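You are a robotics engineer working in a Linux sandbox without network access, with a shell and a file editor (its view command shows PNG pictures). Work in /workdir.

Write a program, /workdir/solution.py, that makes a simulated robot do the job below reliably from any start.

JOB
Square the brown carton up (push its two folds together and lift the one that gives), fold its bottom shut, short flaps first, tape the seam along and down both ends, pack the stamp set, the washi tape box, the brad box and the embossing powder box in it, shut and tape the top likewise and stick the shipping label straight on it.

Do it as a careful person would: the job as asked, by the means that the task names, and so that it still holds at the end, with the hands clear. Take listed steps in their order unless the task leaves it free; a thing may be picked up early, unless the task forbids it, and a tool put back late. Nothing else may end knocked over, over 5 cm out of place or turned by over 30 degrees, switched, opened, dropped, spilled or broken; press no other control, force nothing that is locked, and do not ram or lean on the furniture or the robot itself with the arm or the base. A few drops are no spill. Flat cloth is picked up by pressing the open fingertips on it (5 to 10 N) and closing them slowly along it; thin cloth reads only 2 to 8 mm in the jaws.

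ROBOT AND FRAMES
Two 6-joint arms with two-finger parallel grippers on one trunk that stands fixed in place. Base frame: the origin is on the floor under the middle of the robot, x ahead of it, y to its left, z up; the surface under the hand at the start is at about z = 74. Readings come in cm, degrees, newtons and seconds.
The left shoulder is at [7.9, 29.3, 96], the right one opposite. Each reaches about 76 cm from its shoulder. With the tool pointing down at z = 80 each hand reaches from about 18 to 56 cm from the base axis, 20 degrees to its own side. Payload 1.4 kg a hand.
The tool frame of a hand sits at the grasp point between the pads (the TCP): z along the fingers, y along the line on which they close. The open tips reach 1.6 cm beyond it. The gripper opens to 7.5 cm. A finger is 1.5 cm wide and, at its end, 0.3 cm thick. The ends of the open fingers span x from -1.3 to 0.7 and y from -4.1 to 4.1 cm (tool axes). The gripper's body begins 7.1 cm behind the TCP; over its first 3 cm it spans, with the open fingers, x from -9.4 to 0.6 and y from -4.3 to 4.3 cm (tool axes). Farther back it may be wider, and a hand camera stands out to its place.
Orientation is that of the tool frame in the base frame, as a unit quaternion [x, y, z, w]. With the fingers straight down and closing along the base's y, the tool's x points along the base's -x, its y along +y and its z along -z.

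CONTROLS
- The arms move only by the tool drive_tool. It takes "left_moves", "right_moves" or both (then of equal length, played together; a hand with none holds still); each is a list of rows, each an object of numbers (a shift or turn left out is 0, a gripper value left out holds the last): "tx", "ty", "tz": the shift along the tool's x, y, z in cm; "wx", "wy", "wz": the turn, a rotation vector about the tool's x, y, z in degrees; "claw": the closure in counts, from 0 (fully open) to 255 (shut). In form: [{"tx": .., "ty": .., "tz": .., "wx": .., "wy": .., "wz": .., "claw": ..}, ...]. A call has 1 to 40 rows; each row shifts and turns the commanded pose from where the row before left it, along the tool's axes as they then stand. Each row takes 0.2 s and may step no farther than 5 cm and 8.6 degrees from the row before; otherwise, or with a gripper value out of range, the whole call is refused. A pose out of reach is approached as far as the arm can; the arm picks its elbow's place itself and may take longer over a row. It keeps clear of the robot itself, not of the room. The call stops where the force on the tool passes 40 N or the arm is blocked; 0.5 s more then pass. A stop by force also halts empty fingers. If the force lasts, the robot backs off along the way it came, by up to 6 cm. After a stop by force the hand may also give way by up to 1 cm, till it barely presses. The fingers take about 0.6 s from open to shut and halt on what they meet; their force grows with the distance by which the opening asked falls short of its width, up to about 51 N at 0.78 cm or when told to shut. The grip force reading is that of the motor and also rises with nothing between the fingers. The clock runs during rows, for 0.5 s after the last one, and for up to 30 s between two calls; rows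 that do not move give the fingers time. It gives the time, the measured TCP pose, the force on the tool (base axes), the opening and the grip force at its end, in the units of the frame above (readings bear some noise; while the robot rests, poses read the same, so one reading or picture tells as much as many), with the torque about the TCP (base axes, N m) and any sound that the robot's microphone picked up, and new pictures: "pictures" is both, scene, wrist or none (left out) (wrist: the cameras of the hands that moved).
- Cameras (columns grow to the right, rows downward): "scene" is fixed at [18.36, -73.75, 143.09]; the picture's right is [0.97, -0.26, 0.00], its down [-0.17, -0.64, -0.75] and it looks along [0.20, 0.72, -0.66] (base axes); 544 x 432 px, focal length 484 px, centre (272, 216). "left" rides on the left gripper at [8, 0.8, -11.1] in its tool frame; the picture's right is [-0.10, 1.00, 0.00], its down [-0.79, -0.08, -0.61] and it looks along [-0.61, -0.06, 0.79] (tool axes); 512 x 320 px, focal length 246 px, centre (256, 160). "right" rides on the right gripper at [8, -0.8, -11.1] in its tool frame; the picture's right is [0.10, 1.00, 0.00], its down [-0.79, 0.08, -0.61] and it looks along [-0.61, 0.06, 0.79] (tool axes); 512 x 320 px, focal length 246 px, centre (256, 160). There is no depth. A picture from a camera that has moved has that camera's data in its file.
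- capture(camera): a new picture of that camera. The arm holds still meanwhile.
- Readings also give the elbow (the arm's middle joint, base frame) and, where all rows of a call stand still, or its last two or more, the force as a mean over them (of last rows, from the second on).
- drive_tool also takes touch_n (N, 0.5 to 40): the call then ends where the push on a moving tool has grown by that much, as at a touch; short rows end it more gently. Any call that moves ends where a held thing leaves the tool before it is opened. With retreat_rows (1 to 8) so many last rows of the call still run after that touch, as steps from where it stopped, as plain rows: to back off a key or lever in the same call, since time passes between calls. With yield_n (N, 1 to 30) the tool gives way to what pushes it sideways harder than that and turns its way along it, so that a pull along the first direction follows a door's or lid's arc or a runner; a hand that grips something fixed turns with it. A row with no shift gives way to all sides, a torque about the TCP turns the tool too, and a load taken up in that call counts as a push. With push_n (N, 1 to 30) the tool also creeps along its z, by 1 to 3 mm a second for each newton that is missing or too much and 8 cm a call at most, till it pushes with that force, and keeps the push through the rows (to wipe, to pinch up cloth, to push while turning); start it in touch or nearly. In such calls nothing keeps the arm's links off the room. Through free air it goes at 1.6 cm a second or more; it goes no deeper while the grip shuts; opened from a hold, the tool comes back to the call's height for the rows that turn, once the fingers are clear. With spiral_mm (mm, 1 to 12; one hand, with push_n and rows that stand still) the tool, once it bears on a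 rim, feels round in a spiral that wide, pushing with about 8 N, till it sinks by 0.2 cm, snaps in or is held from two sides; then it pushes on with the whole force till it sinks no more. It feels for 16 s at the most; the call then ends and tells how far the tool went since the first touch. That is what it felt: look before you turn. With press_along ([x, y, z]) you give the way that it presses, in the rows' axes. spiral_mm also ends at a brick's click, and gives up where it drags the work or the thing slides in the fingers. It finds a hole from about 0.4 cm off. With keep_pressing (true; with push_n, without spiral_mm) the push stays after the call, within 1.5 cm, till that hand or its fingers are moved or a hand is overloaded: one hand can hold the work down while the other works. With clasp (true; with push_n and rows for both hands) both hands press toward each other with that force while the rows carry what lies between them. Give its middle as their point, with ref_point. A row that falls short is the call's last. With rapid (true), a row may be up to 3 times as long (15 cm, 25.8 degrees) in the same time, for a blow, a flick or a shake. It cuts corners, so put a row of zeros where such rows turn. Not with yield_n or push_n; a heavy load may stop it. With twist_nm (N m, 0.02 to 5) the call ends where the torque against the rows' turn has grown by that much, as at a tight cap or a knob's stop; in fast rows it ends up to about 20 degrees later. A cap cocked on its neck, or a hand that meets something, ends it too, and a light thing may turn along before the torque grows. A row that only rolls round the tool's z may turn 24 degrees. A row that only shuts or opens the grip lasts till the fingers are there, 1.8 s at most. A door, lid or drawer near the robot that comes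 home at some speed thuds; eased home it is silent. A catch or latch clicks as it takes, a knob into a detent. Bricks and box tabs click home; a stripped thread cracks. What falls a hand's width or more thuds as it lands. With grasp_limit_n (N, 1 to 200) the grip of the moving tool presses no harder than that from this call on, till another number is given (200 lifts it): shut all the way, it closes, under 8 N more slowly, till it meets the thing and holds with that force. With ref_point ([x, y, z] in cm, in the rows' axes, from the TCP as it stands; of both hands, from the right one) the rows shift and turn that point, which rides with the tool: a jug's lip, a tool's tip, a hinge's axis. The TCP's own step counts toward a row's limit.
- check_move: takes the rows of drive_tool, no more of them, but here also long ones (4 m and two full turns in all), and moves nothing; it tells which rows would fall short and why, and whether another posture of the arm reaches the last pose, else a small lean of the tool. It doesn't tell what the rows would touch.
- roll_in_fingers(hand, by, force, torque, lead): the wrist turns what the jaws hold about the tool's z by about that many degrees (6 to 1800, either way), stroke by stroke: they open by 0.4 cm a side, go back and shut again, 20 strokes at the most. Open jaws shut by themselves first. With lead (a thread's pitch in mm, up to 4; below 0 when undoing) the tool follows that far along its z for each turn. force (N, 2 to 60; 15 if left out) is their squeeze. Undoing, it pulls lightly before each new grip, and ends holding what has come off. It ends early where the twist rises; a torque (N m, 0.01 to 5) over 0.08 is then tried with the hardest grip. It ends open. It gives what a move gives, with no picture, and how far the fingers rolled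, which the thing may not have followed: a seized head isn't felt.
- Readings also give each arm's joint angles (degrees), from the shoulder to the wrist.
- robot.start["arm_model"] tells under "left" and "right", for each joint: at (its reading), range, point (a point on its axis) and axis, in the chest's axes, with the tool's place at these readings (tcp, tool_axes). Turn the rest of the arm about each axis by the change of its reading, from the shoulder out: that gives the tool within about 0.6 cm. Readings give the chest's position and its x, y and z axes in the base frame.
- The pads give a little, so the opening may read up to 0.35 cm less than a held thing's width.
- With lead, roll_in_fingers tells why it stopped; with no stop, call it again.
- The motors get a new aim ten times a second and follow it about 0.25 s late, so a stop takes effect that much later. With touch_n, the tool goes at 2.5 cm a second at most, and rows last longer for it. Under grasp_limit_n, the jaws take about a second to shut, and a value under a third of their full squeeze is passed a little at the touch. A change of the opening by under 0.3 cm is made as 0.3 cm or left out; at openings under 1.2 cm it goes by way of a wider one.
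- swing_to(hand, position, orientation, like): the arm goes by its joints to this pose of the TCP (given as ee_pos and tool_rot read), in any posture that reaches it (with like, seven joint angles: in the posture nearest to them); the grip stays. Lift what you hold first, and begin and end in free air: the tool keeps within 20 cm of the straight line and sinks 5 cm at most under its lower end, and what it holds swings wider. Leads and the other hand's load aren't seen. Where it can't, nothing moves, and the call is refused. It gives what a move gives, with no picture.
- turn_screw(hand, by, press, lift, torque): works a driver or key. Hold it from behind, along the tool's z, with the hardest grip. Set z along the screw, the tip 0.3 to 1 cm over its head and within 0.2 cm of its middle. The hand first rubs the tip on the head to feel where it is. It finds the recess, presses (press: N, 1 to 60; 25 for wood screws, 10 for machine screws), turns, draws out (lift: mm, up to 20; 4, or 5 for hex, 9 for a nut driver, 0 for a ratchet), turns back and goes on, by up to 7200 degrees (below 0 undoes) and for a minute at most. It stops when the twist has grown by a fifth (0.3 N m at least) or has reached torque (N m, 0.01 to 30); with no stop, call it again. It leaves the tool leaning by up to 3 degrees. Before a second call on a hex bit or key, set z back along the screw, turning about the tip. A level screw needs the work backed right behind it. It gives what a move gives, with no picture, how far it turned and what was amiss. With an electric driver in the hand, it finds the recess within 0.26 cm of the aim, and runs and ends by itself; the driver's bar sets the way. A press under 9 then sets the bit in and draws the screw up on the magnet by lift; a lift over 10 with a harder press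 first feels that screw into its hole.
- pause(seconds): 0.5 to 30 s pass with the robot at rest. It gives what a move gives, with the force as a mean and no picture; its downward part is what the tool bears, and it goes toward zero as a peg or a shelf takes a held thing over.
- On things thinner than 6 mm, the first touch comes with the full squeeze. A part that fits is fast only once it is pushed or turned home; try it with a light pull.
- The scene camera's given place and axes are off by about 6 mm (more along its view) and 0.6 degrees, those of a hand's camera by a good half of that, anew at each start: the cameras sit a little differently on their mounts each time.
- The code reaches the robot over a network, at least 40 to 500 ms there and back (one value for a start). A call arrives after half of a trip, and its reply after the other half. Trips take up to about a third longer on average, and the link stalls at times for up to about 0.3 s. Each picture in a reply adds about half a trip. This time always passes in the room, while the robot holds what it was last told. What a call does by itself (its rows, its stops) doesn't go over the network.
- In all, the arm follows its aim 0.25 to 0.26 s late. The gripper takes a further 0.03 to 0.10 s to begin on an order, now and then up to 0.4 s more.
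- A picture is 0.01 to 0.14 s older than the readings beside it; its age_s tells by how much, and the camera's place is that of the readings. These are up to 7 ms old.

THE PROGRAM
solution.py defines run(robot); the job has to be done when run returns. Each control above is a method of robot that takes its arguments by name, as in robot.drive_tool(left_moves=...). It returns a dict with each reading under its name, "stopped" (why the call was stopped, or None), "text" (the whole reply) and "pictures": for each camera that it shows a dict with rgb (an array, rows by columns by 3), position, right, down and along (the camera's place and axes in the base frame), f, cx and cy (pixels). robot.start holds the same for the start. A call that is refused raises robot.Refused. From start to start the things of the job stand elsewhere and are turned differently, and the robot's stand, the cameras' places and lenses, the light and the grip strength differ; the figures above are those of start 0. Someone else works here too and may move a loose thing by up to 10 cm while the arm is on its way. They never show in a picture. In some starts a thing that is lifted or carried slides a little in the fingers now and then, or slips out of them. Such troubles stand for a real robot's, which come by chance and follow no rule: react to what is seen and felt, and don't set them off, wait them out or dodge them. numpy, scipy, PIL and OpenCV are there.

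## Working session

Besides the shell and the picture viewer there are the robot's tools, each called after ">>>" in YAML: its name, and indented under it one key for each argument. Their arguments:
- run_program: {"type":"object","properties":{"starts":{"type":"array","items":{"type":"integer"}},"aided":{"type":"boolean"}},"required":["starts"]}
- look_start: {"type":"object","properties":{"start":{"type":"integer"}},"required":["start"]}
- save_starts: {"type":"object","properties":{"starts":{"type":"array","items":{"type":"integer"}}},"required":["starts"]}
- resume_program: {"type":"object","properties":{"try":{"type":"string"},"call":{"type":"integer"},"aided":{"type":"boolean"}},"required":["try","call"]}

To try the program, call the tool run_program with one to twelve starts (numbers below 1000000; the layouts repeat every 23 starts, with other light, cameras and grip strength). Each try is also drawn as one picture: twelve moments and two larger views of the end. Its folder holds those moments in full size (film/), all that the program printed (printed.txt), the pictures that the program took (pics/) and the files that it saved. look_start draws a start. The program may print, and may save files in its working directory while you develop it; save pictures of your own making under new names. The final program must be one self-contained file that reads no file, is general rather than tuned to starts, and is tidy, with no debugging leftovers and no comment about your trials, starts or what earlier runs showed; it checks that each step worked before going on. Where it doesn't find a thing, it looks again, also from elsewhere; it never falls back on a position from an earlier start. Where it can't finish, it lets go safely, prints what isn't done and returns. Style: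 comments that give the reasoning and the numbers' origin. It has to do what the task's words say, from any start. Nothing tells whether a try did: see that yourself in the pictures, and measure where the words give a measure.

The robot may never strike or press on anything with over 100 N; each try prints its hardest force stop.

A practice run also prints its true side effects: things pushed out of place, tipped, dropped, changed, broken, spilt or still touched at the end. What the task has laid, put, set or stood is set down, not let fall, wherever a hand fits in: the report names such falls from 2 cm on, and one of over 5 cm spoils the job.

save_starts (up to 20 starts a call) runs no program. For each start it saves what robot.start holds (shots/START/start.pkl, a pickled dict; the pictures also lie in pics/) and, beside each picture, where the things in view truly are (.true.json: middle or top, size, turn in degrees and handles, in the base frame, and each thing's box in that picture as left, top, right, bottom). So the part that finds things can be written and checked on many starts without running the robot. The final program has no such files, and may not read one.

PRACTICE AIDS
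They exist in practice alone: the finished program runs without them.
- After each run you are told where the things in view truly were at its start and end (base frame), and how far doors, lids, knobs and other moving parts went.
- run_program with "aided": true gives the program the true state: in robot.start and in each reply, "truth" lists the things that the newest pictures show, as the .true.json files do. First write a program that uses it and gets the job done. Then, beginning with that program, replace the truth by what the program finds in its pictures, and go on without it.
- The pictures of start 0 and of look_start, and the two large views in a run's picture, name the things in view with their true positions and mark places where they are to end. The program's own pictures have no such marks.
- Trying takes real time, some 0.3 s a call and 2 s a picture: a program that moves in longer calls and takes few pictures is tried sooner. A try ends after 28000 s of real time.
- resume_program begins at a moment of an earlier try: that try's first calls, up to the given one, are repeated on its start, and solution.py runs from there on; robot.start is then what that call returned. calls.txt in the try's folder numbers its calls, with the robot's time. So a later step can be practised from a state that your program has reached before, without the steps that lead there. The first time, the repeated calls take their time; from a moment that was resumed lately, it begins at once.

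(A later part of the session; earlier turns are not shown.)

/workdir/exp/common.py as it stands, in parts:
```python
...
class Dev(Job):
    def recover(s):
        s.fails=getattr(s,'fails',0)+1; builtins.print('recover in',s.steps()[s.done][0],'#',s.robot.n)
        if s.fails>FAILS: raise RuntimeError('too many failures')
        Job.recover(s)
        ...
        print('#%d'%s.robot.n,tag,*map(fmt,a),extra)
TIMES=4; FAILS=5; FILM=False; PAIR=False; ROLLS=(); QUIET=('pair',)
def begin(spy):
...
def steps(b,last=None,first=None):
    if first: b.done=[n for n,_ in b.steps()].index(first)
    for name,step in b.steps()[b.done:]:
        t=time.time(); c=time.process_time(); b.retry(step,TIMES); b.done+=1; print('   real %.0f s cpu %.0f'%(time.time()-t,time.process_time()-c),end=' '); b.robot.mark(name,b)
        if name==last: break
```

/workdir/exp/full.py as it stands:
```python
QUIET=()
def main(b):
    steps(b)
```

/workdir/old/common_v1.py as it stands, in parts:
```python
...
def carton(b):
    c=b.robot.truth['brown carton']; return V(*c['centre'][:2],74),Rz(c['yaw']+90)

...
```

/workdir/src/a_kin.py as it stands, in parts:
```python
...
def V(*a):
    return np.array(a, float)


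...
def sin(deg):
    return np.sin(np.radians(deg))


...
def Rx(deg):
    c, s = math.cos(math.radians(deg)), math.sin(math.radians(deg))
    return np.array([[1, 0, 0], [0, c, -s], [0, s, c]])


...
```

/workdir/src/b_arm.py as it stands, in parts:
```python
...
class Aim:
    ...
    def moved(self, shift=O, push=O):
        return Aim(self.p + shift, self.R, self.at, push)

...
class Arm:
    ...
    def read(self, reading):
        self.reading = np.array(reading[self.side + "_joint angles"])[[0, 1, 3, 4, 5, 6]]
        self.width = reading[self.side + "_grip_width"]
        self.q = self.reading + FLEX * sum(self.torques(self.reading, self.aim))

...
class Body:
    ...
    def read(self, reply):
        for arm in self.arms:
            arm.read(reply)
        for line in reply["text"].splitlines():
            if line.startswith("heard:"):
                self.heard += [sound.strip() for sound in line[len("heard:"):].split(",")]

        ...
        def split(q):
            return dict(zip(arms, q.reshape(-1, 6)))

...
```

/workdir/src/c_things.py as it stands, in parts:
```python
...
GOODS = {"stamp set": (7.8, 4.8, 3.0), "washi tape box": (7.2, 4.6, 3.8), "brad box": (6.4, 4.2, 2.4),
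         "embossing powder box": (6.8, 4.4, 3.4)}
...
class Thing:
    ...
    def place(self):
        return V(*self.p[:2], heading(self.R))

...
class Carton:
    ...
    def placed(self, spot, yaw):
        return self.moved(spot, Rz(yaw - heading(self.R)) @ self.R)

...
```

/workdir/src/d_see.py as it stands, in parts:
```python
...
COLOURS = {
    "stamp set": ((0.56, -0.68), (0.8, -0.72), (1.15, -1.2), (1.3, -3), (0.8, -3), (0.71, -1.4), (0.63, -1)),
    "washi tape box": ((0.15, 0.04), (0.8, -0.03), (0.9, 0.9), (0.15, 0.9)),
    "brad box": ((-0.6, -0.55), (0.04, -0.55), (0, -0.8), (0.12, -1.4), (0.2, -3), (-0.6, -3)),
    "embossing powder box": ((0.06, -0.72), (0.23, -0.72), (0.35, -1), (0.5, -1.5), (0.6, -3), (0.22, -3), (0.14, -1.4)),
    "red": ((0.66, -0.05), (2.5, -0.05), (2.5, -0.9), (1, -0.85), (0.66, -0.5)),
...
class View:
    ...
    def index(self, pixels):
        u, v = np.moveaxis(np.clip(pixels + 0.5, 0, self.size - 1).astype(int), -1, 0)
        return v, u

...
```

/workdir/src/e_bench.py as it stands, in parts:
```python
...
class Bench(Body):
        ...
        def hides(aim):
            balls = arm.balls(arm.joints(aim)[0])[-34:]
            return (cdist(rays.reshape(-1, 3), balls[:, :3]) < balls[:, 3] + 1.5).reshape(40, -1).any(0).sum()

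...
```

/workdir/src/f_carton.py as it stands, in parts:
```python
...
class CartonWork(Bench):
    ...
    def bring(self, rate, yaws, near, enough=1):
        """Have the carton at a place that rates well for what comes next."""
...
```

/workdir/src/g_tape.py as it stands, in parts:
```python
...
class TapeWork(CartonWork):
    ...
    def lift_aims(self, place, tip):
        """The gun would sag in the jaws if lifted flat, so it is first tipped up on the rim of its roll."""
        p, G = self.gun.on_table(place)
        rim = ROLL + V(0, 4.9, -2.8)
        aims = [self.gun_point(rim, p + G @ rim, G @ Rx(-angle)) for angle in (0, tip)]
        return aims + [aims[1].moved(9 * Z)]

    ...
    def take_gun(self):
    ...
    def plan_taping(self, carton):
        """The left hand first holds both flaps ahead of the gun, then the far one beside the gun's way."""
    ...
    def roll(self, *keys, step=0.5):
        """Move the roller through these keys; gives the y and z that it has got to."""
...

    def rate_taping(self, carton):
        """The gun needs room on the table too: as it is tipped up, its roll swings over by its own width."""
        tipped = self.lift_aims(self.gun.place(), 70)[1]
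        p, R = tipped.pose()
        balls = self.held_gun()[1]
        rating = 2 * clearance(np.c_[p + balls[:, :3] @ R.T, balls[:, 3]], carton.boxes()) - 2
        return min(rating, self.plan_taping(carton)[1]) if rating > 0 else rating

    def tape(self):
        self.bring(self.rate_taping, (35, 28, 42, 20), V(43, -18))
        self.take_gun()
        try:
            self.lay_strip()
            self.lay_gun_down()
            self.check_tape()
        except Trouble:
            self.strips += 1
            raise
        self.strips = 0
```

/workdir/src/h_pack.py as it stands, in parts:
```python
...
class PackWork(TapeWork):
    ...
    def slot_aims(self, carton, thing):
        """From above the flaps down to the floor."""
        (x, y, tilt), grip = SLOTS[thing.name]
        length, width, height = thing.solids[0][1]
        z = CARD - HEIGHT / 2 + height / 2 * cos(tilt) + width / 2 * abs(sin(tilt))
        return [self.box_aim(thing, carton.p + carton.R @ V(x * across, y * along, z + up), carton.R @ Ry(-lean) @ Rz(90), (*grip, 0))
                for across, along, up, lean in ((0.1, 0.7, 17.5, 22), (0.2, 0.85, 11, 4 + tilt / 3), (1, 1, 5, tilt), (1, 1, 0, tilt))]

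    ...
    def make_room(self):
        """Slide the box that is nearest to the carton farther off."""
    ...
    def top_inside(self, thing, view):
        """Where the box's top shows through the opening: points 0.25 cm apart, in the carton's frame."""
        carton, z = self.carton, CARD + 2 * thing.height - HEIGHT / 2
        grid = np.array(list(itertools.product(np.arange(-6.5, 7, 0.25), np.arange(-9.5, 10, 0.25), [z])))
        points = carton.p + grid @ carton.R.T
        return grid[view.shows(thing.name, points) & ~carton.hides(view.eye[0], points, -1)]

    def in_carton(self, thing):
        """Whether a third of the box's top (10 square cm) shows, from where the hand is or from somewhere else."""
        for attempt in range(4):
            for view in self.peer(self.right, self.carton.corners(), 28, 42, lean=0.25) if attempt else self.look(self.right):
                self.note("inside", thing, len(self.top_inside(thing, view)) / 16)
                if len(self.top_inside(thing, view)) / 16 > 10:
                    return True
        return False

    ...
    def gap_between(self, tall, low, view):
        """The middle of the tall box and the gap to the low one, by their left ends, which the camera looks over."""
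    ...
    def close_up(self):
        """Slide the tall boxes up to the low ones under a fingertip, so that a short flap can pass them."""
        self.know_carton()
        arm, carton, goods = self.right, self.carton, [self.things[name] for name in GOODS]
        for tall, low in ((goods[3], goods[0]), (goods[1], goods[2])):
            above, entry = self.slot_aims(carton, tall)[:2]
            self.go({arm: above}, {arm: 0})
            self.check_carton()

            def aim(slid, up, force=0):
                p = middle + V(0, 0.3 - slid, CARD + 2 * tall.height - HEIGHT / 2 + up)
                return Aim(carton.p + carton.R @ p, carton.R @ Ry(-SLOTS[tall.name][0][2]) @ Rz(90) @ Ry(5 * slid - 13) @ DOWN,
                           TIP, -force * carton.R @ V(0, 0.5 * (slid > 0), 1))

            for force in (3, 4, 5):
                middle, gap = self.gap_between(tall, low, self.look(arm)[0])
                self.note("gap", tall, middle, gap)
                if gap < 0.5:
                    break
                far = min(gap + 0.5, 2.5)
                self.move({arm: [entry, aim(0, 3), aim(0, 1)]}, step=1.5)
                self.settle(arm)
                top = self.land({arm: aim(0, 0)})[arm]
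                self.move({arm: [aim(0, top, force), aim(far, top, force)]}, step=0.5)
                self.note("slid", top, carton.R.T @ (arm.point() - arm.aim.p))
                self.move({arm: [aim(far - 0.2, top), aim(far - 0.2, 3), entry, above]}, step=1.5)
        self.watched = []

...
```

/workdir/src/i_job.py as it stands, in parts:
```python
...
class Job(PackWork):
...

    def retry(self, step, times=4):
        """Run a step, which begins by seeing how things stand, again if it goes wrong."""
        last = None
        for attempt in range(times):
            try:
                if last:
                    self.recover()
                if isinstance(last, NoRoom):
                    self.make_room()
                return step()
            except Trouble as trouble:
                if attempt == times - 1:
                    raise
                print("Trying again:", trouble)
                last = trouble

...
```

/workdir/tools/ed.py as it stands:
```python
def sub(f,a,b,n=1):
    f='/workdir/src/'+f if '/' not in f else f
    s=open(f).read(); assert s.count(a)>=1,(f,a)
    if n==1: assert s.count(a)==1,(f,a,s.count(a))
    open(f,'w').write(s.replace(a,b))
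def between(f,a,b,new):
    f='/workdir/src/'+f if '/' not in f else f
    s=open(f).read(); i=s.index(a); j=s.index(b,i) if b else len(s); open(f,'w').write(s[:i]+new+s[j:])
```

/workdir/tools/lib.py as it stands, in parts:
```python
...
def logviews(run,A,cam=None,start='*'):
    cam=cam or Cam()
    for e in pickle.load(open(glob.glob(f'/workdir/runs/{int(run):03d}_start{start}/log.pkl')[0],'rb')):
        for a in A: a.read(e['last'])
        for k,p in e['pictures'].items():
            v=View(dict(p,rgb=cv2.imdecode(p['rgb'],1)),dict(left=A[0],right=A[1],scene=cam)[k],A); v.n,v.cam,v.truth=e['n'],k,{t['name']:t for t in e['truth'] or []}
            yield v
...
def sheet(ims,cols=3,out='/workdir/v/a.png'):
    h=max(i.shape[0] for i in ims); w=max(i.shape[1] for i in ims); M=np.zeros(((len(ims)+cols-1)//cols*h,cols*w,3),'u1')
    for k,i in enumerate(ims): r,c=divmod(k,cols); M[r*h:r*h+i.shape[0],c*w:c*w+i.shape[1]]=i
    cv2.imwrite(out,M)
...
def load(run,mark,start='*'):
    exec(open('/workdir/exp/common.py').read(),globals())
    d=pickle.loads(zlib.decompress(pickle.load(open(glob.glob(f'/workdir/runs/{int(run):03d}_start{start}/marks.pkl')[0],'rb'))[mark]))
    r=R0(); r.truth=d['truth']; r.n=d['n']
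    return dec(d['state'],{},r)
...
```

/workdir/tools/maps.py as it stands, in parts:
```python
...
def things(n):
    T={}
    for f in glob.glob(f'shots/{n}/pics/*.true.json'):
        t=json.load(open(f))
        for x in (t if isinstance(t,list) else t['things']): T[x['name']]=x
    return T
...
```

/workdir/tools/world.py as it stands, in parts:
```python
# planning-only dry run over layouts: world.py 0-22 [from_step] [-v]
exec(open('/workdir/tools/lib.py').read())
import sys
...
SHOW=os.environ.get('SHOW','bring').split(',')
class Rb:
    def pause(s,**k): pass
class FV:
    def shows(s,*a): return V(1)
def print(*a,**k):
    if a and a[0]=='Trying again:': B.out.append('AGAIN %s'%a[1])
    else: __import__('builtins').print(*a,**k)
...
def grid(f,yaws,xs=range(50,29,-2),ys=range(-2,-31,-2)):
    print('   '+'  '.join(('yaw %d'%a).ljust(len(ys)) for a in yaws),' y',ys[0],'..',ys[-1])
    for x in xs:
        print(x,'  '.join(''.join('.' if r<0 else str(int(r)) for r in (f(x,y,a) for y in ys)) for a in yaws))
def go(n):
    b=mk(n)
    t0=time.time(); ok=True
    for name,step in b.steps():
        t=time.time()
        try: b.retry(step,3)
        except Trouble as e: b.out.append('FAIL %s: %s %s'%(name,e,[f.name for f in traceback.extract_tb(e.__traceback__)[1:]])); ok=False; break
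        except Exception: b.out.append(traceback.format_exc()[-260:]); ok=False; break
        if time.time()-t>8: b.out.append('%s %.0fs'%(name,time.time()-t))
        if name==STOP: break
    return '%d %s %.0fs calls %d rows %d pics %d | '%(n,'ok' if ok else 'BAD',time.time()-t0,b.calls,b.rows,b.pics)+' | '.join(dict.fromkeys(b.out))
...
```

```bash
cd /workdir && sed -n 1,26p src/d_see.py; python - <<'E'
exec(open('/workdir/tools/lib.py').read())
import builtins; print=builtins.print
ims=[]
for run,start,n in ((107,4,740),(107,6,600),(107,6,587)):
    b=load(run,'embos',start)
    for v in logviews(run,b.arms,b.scene,start):
        if v.n==n and v.cam=='right':
            im=v.rgb[...,::-1].copy(); m=v.colours==list(COLOURS).index('stamp set')+1; im2=im.copy(); im2[m]=(255,0,255); ims+= [im2]
sheet(ims,3)
b=load(107,'shut2',6); print(b.gun.place(),b.gun_home,b.near_edge,[f.centre for f in b.fixtures[:1]],b.label.p)
for f in (lambda c:b.plan_taping(c)[1], b.rate_taping):
  for a in (35,28,42):
    print('yaw',a)
    for x in (46,44,42,40,38):
        print(x,' '.join('%4.1f'%max(-9,f(b.carton.placed((x,y),a))) for y in range(-12,-27,-2)))
E
```

```text
# -------------------------------------------------------------------- seeing

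# Each colour is a polygon of (log red/green, log blue/green), which shadows hardly change.
COLOURS = {
    "stamp set": ((0.56, -0.68), (0.8, -0.72), (1.15, -1.2), (1.3, -3), (0.8, -3), (0.71, -1.4), (0.63, -1)),
    "washi tape box": ((0.15, 0.04), (0.8, -0.03), (0.9, 0.9), (0.15, 0.9)),
    "brad box": ((-0.6, -0.55), (0.04, -0.55), (0, -0.8), (0.12, -1.4), (0.2, -3), (-0.6, -3)),
    "embossing powder box": ((0.06, -0.72), (0.23, -0.72), (0.35, -1), (0.5, -1.5), (0.6, -3), (0.22, -3), (0.14, -1.4)),
    "red": ((0.66, -0.05), (2.5, -0.05), (2.5, -0.9), (1, -0.85), (0.66, -0.5)),
    "tape": ((0.42, -0.85), (0.58, -0.8), (0.7, -1.4), (0.75, -2), (0.55, -2), (0.48, -1.3)),
    "white": ((-0.2, 0.1), (0.12, 0.1), (0.19, -0.3), (-0.2, -0.3)),
}
SPOKES = ring(O, 1)[:, :2]
BEARINGS = 16  # directions in which edges are told apart


@functools.lru_cache(maxsize=None)
def colour_table():
    table = np.zeros((256, 256), np.uint8)
    for k, polygon in enumerate(COLOURS.values()):
        cv2.fillPoly(table, [np.round(40 * np.array(polygon) + 128).astype(np.int32)], k + 1)
    return table


[ 44.26 -44.55  50.04] [ 42.67 -36.91  10.1 ] 21.462676736642944 [array([74.1 , -7.78, 75.59])] [58.44 22.17 81.5 ]
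yaw 35
46 -1.0 -1.1 -0.5  0.6  2.4  4.0  3.8  3.6
44 -1.7 -2.0 -1.3 -0.4  1.4  3.6  3.7  3.5
42 -2.3 -1.2 -2.0 -0.9  0.7  2.8  2.8  2.8
40 -2.8 -1.5 -2.5 -1.3 -0.1  0.2  0.5  0.4
38 -1.2 -1.1 -1.1 -1.8 -1.7 -1.7 -1.7 -1.7
yaw 28
46 -0.6 -0.3 -0.1 -0.0  0.6  1.4  2.1  2.6
44 -1.6 -1.2 -1.1 -0.7 -0.0  1.7  3.1  2.1
42 -2.5 -2.0 -1.2 -1.5 -0.8  0.4  2.3  3.1
40 -1.3 -2.7 -1.8 -2.3 -1.4 -0.3  2.0  2.5
38 -1.8 -3.4 -2.3 -2.9 -1.8 -0.6  0.8  1.3
yaw 42
46 -1.5 -0.7  0.8  3.0  3.7  3.5  3.3  2.4
44 -2.2 -1.3 -0.1  2.4  3.5  3.4  3.3  3.1
42 -2.8 -1.7 -0.4 -0.0  0.2  0.1  0.9  2.1
40 -1.1 -1.9 -1.9 -1.9 -1.9 -1.9 -1.3 -1.2
38 -2.6 -2.6 -2.6 -2.6 -2.6 -2.2 -2.1 -1.7
yaw 35
46 -1.0 -1.1 -0.4 -3.8 -4.8 -4.8 -4.9 -6.4
44 -1.7 -2.0 -1.3 -1.5 -4.8 -4.9 -7.4 -7.8
42 -2.3 -1.2 -2.0 -0.9 -2.5 -5.2 -7.6 -7.8
40 -2.8 -1.5 -2.5 -1.3 -0.2 -3.5 -6.7 -7.8
38 -1.2 -1.1 -1.1 -1.8 -1.7 -1.2 -4.4 -7.7
yaw 28
46 -0.6 -0.3 -0.1 -2.4 -4.8 -4.7 -6.2 -7.9
44 -1.6 -1.2 -1.1 -0.5 -4.0 -5.3 -7.9 -7.9
42 -2.5 -2.0 -1.2 -1.5 -2.2 -4.9 -7.5 -7.4
40 -1.3 -2.7 -1.8 -2.3 -0.3 -3.8 -5.6 -7.5
38 -1.8 -3.4 -2.3 -2.9 -1.8 -1.9 -4.8 -7.3
yaw 42
46 -1.5 -0.7 -0.3 -4.0 -4.8 -4.7 -4.8 -5.1
44 -2.2 -1.3 -0.1 -2.8 -4.8 -4.8 -5.4 -7.9
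42 -2.8 -1.7 -0.4 -0.2 -3.1 -5.2 -7.6 -6.7
40 -1.1 -1.9 -1.9 -1.9 -0.9 -4.8 -7.8 -7.9
38 -2.6 -2.6 -2.6 -2.6 -2.6 -2.4 -5.4 -7.5
```

View /workdir/v/a.png

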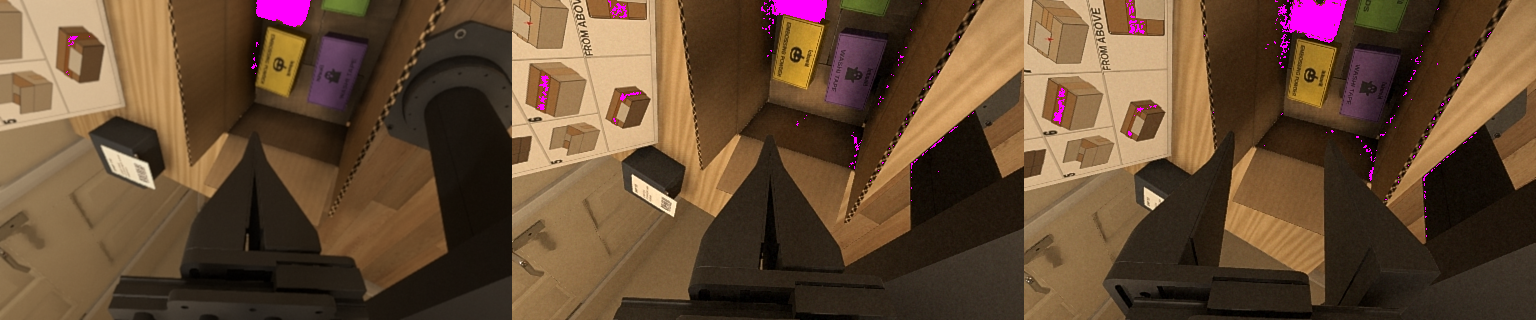

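```bash
cd /workdir && cat > /tmp/p2.py <<'E'
exec(open('tools/ed.py').read())
between('src/g_tape.py','''    def rate_taping(self, carton):''','''        self.take_gun()
        try:''','''    def tape(self):
        self.bring(lambda carton: self.plan_taping(carton)[1], (35, 28, 42, 20), V(43, -18))
''')
sub('src/g_tape.py','''        """The gun would sag in the jaws if lifted flat, so it is first tipped up on the rim of its roll."""
''','''        """The gun would sag in the jaws if lifted flat, so it is first tipped up on the rim of its roll.

        The rim is drawn back meanwhile, or the roll would swing over by its own width and push the carton.
        """
''')
sub('src/g_tape.py','''p + G @ rim, G @ Rx(-angle))''','''p + G @ (rim - 6.5 * sin(angle) * Y), G @ Rx(-angle))''')
between('src/h_pack.py','''        grid = np.array(list(itertools.product(np.arange(-6.5, 7, 0.25)''','''    def in_carton''','''        grid = np.array(list(itertools.product(np.arange(-6.5, 6.6, 0.25), np.arange(-9.5, 9.6, 0.25), [z])))
        points = carton.p + grid @ carton.R.T
        shown = (view.shows(thing.name, points) & ~carton.hides(view.eye[0], points, -1)).reshape(53, 77).astype(np.uint8)
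        for operation, size in ((cv2.MORPH_OPEN, 2), (cv2.MORPH_CLOSE, 3), (cv2.MORPH_OPEN, 5)):  # dark card is speckled
            shown = cv2.morphologyEx(shown, operation, np.ones((size, size)))
        return grid[shown.ravel() > 0]

''')
E
python /tmp/p2.py; cat > /tmp/t1.py <<'E'
exec(open('/workdir/tools/lib.py').read())
import builtins; print=builtins.print
for run,start,lo,hi in ((107,4,727,741),(107,1,578,594),(107,6,587,607),(107,7,577,593),(101,8,624,643),(100,15,733,752),(100,2,0,0)):
    b=load(run,'embos',start)
    goods=[b.things[n] for n in GOODS]
    for v in logviews(run,b.arms,b.scene,start):
        if lo<=v.n<=hi and v.cam=='right':
            T=v.truth
            def tr(n): return next((V(*t['centre']) for k,t in T.items() if n in k),None)
            o=[]
            for tall,low,a,c in ((goods[3],goods[0],'embos','stamp'),(goods[1],goods[2],'washi','brad')):
                m,g=b.gap_between(tall,low,v)
                t=(tr(a)-tr(c))@b.carton.R[:,1]-(GOODS[tall.name][0]+GOODS[low.name][0])/2 if tr(a) is not None and tr(c) is not None else np.nan
                o.append('%s gap %.2f true %.2f'%(m[:2],g,t))
            print(run,start,v.n,*o,[len(b.top_inside(t,v))//16 for t in goods])
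E
python /tmp/t1.py
```

```text
107 4 727 [3.25 3.05] gap 0.95 true 1.18 [-3.    2.35] gap 2.05 true 2.12 [16, 34, 9, 35]
107 4 731 [3.25 3.05] gap 0.95 true 1.18 [-3.    2.35] gap 2.05 true 2.12 [17, 35, 9, 36]
107 4 740 [3.5  2.65] gap 0.80 true 1.08 [-2.6  2.4] gap 1.50 true 2.12 [8, 35, 0, 34]
107 1 578 [3.5  2.55] gap 0.70 true 0.96 [-2.75  2.15] gap 1.85 true 2.12 [16, 35, 11, 33]
107 1 582 [3.5  2.55] gap 0.70 true 0.96 [-2.75  2.22] gap 1.92 true 2.12 [16, 34, 11, 34]
107 1 589 [3.25 1.3 ] gap -0.05 true 0.07 [-2.75  2.1 ] gap 1.80 true 2.05 [7, 34, 2, 33]
107 6 587 [3.25 2.3 ] gap 0.20 true 0.69 [-3.25  2.1 ] gap 1.55 true 1.80 [14, 33, 8, 31]
107 6 591 [3.25 2.44] gap 0.34 true 0.69 [-3.25  2.1 ] gap 1.80 true 1.80 [15, 33, 8, 32]
107 6 600 [3.  1.8] gap 0.20 true 0.06 [-2.6  2.4] gap 1.50 true 1.80 [3, 33, 0, 30]
107 7 577 [4.   2.55] gap 0.78 true 1.15 [-2.5   2.35] gap 1.55 true 1.76 [15, 32, 11, 34]
107 7 581 [3.75 2.55] gap 0.95 true 1.15 [-2.5   2.49] gap 1.69 true 1.76 [15, 34, 12, 34]
107 7 588 [3.75 1.3 ] gap -0.05 true 0.13 [-2.5   2.18] gap 1.63 true 1.85 [3, 34, 3, 31]
101 8 624 [3.5 2.8] gap 1.20 true 1.07 [-3.    2.35] gap 2.05 true 2.10 [15, 35, 9, 33]
101 8 628 [3.5 2.8] gap 1.20 true 1.07 [-3.    2.35] gap 2.05 true 2.10 [15, 36, 9, 33]
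101 8 638 [3.5  1.55] gap -0.05 true 0.12 [-3.    2.35] gap 1.80 true 2.10 [6, 36, 2, 31]
100 15 733 [3.25 3.55] gap 1.70 true 1.73 [-3.25  2.1 ] gap 1.80 true 1.91 [17, 32, 11, 33]
100 15 737 [3.25 3.55] gap 1.70 true 1.73 [-3.25  2.33] gap 2.03 true 1.91 [18, 33, 11, 35]
100 15 746 [3.5 2.3] gap 0.20 true 0.43 [-2.6  2.4] gap 1.50 true 1.91 [8, 33, 1, 33]
100 2 0 [3.3 2.8] gap 1.50 true -27.85 [-2.6  2.4] gap 1.50 true 6.37 [0, 0, 0, 0]
```

```bash
cd /workdir && sed -n 262,400p src/h_pack.py; sed -n 1,50p src/a_kin.py; cat tools/build.py
```

```text
                far = min(gap + 0.5, 2.5)
                self.move({arm: [entry, aim(0, 3), aim(0, 1)]}, step=1.5)
                self.settle(arm)
                top = self.land({arm: aim(0, 0)})[arm]
                self.move({arm: [aim(0, top, force), aim(far, top, force)]}, step=0.5)
                self.note("slid", top, carton.R.T @ (arm.point() - arm.aim.p))
                self.move({arm: [aim(far - 0.2, top), aim(far - 0.2, 3), entry, above]}, step=1.5)
        self.watched = []

    # ------------------------------------------------------------------ labelling

    @staticmethod
    def label_aim(p, R, x, z, pitch):
        """The fingers one above the other, pointing along the label."""
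        return Aim(p + R @ V(x, 0, z), R @ Ry(-pitch) @ Rz(-90) @ DOWN, O)

    def laying_aims(self, carton):
        """The label hangs from the fingers, so its far end lands first and the hand backs away as it sinks."""
        top, R = carton.p + (HEIGHT / 2 + CARD) * Z, carton.R @ Rz(-90)
        return [self.label_aim(top, R, x, z, 55) for x, z in ((-2.5, 13), (-2.5, 9), (-3, 7), (-4, 5), (-5, 3), (-5.5, 1.6))]

    @staticmethod
    def dab_aim(carton, x, y, up=0.0, force=0.0):
        return Aim(carton.p + carton.R @ V(x, y, HEIGHT / 2 + CARD + up), carton.R @ Ry(-28) @ Rx(10) @ DOWN, TIP, -force * Z)

    def rate_labelling(self, carton):
        boxes, aims = self.obstacles(self.carton), self.laying_aims(carton)
        return min(self.rate(self.left, aims[::5] + [aims[-1].moved(4 * carton.R[:, 1])], boxes),
                   self.rate(self.right, [self.dab_aim(carton, *key) for key in ((0, -12, 6), (2.5, 4.5), (-2.5, -4.5))], boxes))

    def peel_label(self):
        """Pinch the edge that stands off the feeder, and draw the label off its backing."""
        left, label = self.left, self.label
        self.watch(label, left)

        def pinch(back, up=0.0):
            R = label.R if label.R[0, 0] > 0 else label.R @ Rz(180)
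            return self.label_aim(label.p, R, -5.7 - back, 0.4 + up, 62)

        self.go({left: pinch(7, 3.5)}, {left: 3})
        if self.look(left)[0].shows("white", label.p + (CUBE * (9, 6, 0)) @ label.R.T).mean() < 0.5:
            raise Trouble("the label is not where it was")
        self.move({left: pinch(3, 0.6)})
        self.settle(left)
        self.move({left: pinch(0)}, step=0.8)
        self.settle(left)
        self.grip({left: 0})
        self.move({left: [pinch(3, 1.5), pinch(8, 5), pinch(12, 12)]}, step=0.8)
        self.note("peeled", left.width)
        self.label_stage = "in the hand"
        left.cargo = np.array([(0, 0, z, 4) for z in (4, 8)], float)

    def find_label(self, pose, spread):
        """How far the label is off where it should be, by the right hand's camera; pose(offsets) gives its place."""
        label, (p, R), views = self.label, pose(O), []
        for _ in range(3):
            views += self.peer(self.right, p + label.parts[0][1] @ R.T, 22, 38, unit(-R[:, 2] - Z), 0.3)
            x = O
            for within in (5, 2):
                sights = sights_of(label, views, within, pose(x))
                x = fit_pose(sights, pose, x, spread)
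            self.note("label", x, agreement(sights, *pose(x)), len(views))
            if agreement(sights, *pose(x)) > 0.33:
                return x
        return None

    def lay_label(self):
        """It sticks to the lower finger too, so the right hand pins it while the left one lets go."""
        left, right, carton = self.left, self.right, self.carton
        aims = self.laying_aims(carton)
        self.go({left: aims[0].moved(3 * Z)}, pace=0.6)
        p, R = left.pose()

        def hanging(x):
            axes = R @ frame(Y, Z) @ Rz(x[0]) @ Ry(DROOP + x[2])
            return p + R @ V(x[1], 0, 1) + 4.8 * axes[:, 0], axes

        off = self.find_label(hanging, V(15, 1.5, 15))
        if off is None and self.update(self.label, self.peer(right, self.label.p[None], 24, 55) + self.look(self.scene), [4]):
            self.label_stage, left.cargo = "on the feeder", NOTHING
            raise Trouble("the label has not come off")
        if off is not None and abs(off[0]) > 9:  # it has turned in the fingers; its droop alone can look like 5 degrees
            aims = [Aim(aim.p + aim.R[:, 2], aim.R @ Ry(-off[0]), V(off[1], 0, 1)) for aim in aims]
        self.go({right: self.dab_aim(carton, 0, -14, 6)}, {right: 0})
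        self.check_carton()
        left.cargo = NOTHING
        self.move({left: aims[0]})
        self.settle(left)
        self.move({left: aims[1:]}, step=0.7)
        self.label_stage = "laid"
        self.move({right: [self.dab_aim(carton, 0, 0, *key) for key in ((4,), (0,), (0, 10))]}, step=1)
        self.grip({left: 1.2})
        self.move({left: [aims[-1].moved(4 * carton.R[:, 1]), aims[-1].moved(8 * carton.R[:, 1] + 5 * Z)]}, step=0.8)
        self.move({right: [self.dab_aim(carton, 0, 0), self.dab_aim(carton, 0, 0, 3)]})
        self.park(left)

    def stick_label(self):
        if self.label_stage == "on the feeder":
            self.bring(self.rate_labelling, (25, 15, 35), V(40, -14))
            self.peel_label()
        self.watched or self.watch_carton(self.right)
        if self.label_stage == "in the hand":
            self.lay_label()
        # Wiping would drag the carton along, so the label is dabbed down.
        self.go({self.right: self.dab_aim(self.carton, 0, 0, 3)}, {self.right: 0})
        for x, y in ((0, 4.3), (2.3, 4.3), (2.3, -4.3), (-2.3, -4.3), (-2.3, 4.3)):
            self.move({self.right: [self.dab_aim(self.carton, x, y, *key) for key in ((3,), (0,), (0, 7), (0,), (3,))]}, step=1.5)
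        self.watch_carton(self.right)
        top, R = self.carton.p + (HEIGHT / 2 + CARD) * Z, self.carton.R @ Rz(90)
        off = self.find_label(lambda x: (top + R @ V(x[1], x[2], 0), R @ Rz(x[0])), V(20, 3, 3))
        if off is None or abs(off[0]) > 10:
            raise Trouble("the label does not lie straight on the carton")
import contextlib
import functools
import itertools
import math
import re

import cv2
import numpy as np
from scipy.optimize import least_squares
from scipy.sparse.csgraph import dijkstra
from scipy.spatial.distance import cdist
from scipy.spatial.transform import Rotation

X, Y, Z = np.eye(3)
O = np.zeros(3)
SIDES = ("left", "right")
TABLE = 74.0


class Trouble(Exception):
    """A step did not work."""


class NoRoom(Trouble):
    """Other things leave the carton or the hands at it no room."""


class NoWay(Trouble):
    """No free way to a pose was found."""


class Stopped(Trouble):
    """The robot cut a move short."""


# ------------------------------------------------------------------ geometry


def V(*a):
    return np.array(a, float)


def norm(v):
    return float(np.linalg.norm(v))


def unit(v):
    return np.asarray(v, float) / np.linalg.norm(v)


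# build.py exp/eN.py [run[:start] mark]
import sys,pickle,base64,glob,zlib,os
s=''.join(open(f).read() for f in sorted(glob.glob('src/[a-z]_*.py')))+open('src/dev.py').read()+open('exp/common.py').read()+open(sys.argv[1]).read()
if len(sys.argv)>2:
    r=sys.argv[2].split(':'); d=glob.glob(f'runs/{int(r[0]):03d}_start'+(r[1] if len(r)>1 else '*'))[0]
    m=pickle.load(open(d+'/marks.pkl','rb'))[sys.argv[3]]
    s=s.replace('RESUME = None','RESUME = %r'%base64.b64encode(m).decode())
    print('resume',d,pickle.loads(zlib.decompress(m))['n'])
open('solution.py','w').write(s)
```

```bash
cd /workdir && cat > /tmp/p3.py <<'E'
exec(open('tools/ed.py').read())
sub('src/h_pack.py','''            above, entry = self.slot_aims(carton, tall)[:2]
            self.go({arm: above}, {arm: 0})
''','''            above, entry = self.slot_aims(carton, tall)[:2]
            above = above.moved(-2 * carton.R[:, 1])
            self.go({arm: above}, {arm: 0})
''')
between('src/i_job.py','''    def retry(self, step, times=4):''',None,'''    def retry(self, step, times=6):
        """Run a step, which begins by seeing how things stand, again if it goes wrong."""
        last = None
        for attempt in range(times):
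            try:
                if last:
                    self.recover()
                if isinstance(last, NoRoom):
                    self.make_room()
                return step()
            except (Trouble, self.robot.Refused) as trouble:
                if attempt == times - 1:
                    raise
                print("Trying again:", trouble)
                last = trouble

    def steps(self):
        # At the top the short flaps cannot be bent as deep: the boxes lie under them.
        return [("find the things", self.survey),
                ("lay the tape gun ready", self.stage_gun),
                ("square the carton", self.square_up),
                ("stand it bottom up", self.upend),
                ("fold the bottom shut", functools.partial(self.shut, 155)),
                ("tape the bottom", self.tape),
                ("take the top in hand", self.turn_over),
                ("stand it top up", self.upend),
                ("spread the top flaps", self.open_wide),
                *[("pack the " + name, functools.partial(self.pack, self.things[name])) for name in GOODS],
                ("slide the boxes together", self.close_up),
                ("fold the top shut", functools.partial(self.shut, 142)),
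                ("tape the top", self.tape),
                ("put the tape gun back", self.restore_gun),
                ("stick the label on", self.stick_label),
                ("draw the hands back", self.recover)]


def run(robot):
    job = Job(robot)
    steps = job.steps()
    for k, (_, step) in enumerate(steps):
        try:
            job.retry(step)
        except Exception as error:  # whatever it was, nothing may be left hanging in a hand
            print("Giving up:", error)
            print("Not done:", "; ".join(name for name, _ in steps[k:-1]))
            with contextlib.suppress(Trouble, robot.Refused):
                job.retry(job.recover, 3)
            return
    print("The carton is packed, taped and labelled.")
''')
s=open('exp/common.py').read()
s=s.replace("builtins.print('recover in',s.steps()[s.done][0],'#',s.robot.n)","builtins.print('recover in',MARKS[s.done],'#',s.robot.n)")
s=s.replace("""    def recover(s):
        s.fails""","""    def recover(s):
        if MARKS[s.done]=='end': return Job.recover(s)
        s.fails""")
s=s.replace("TIMES=4; FAILS=5;","MARKS='seen staged square up shut1 taped1 flip over spread stamp washi brad embos closed shut2 taped2 restored labelled end'.split()\nTIMES=6; FAILS=7;")
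s=s.replace("b.done=[n for n,_ in b.steps()].index(first)","b.done=MARKS.index(first)")
s=s.replace("for name,step in b.steps()[b.done:]:","for name,(_,step) in list(zip(MARKS,b.steps()))[b.done:]:")
open('exp/common.py','w').write(s)
sub('tools/world.py','for name,step in b.steps():','for name,(_,step) in zip(MARKS,b.steps()):')
sub('tools/world.py','class Rb:\n','class Rb:\n    Refused=Trouble\n')
E
python /tmp/p3.py; export OMP_NUM_THREADS=1 OPENBLAS_NUM_THREADS=1; nproc; time SHOW=bring,pull python tools/world.py 6,9 | cut -c1-600
```

```text
1
6 ok 32s calls 493 rows 4465 pics 148 | bring -8.6 C(42,-16,-5) 2.5 | bring -59.3 C(40,-14,15) 2.7 | bring -1.1 C(42,-18,35) 2.2 | bring -1.5 C(40,-14,-5) 3.4 | bring 0.1 C(40,-22,15) 2.1 | bring -4.4 C(42,-22,35) 2.9
9 ok 32s calls 514 rows 4624 pics 158 | drag C(42,-26,-0) | bring -47.0 C(44,-18,15) 2.3 | bring -11.2 C(44,-18,35) 2.7 | bring -34.5 C(40,-20,-5) 2.5 | bring -0.4 C(42,-20,-5) 3.1 | bring 0.1 C(42,-28,15) 2.2 | bring -34.5 C(42,-14,15) 3.5 | bring -7.4 C(42,-22,35) 2.9
real	0m33.040s
user	1m4.210s
sys	0m0.110s
```

```bash
cd /workdir && python tools/build.py exp/full.py
```

```text
(no output)
```

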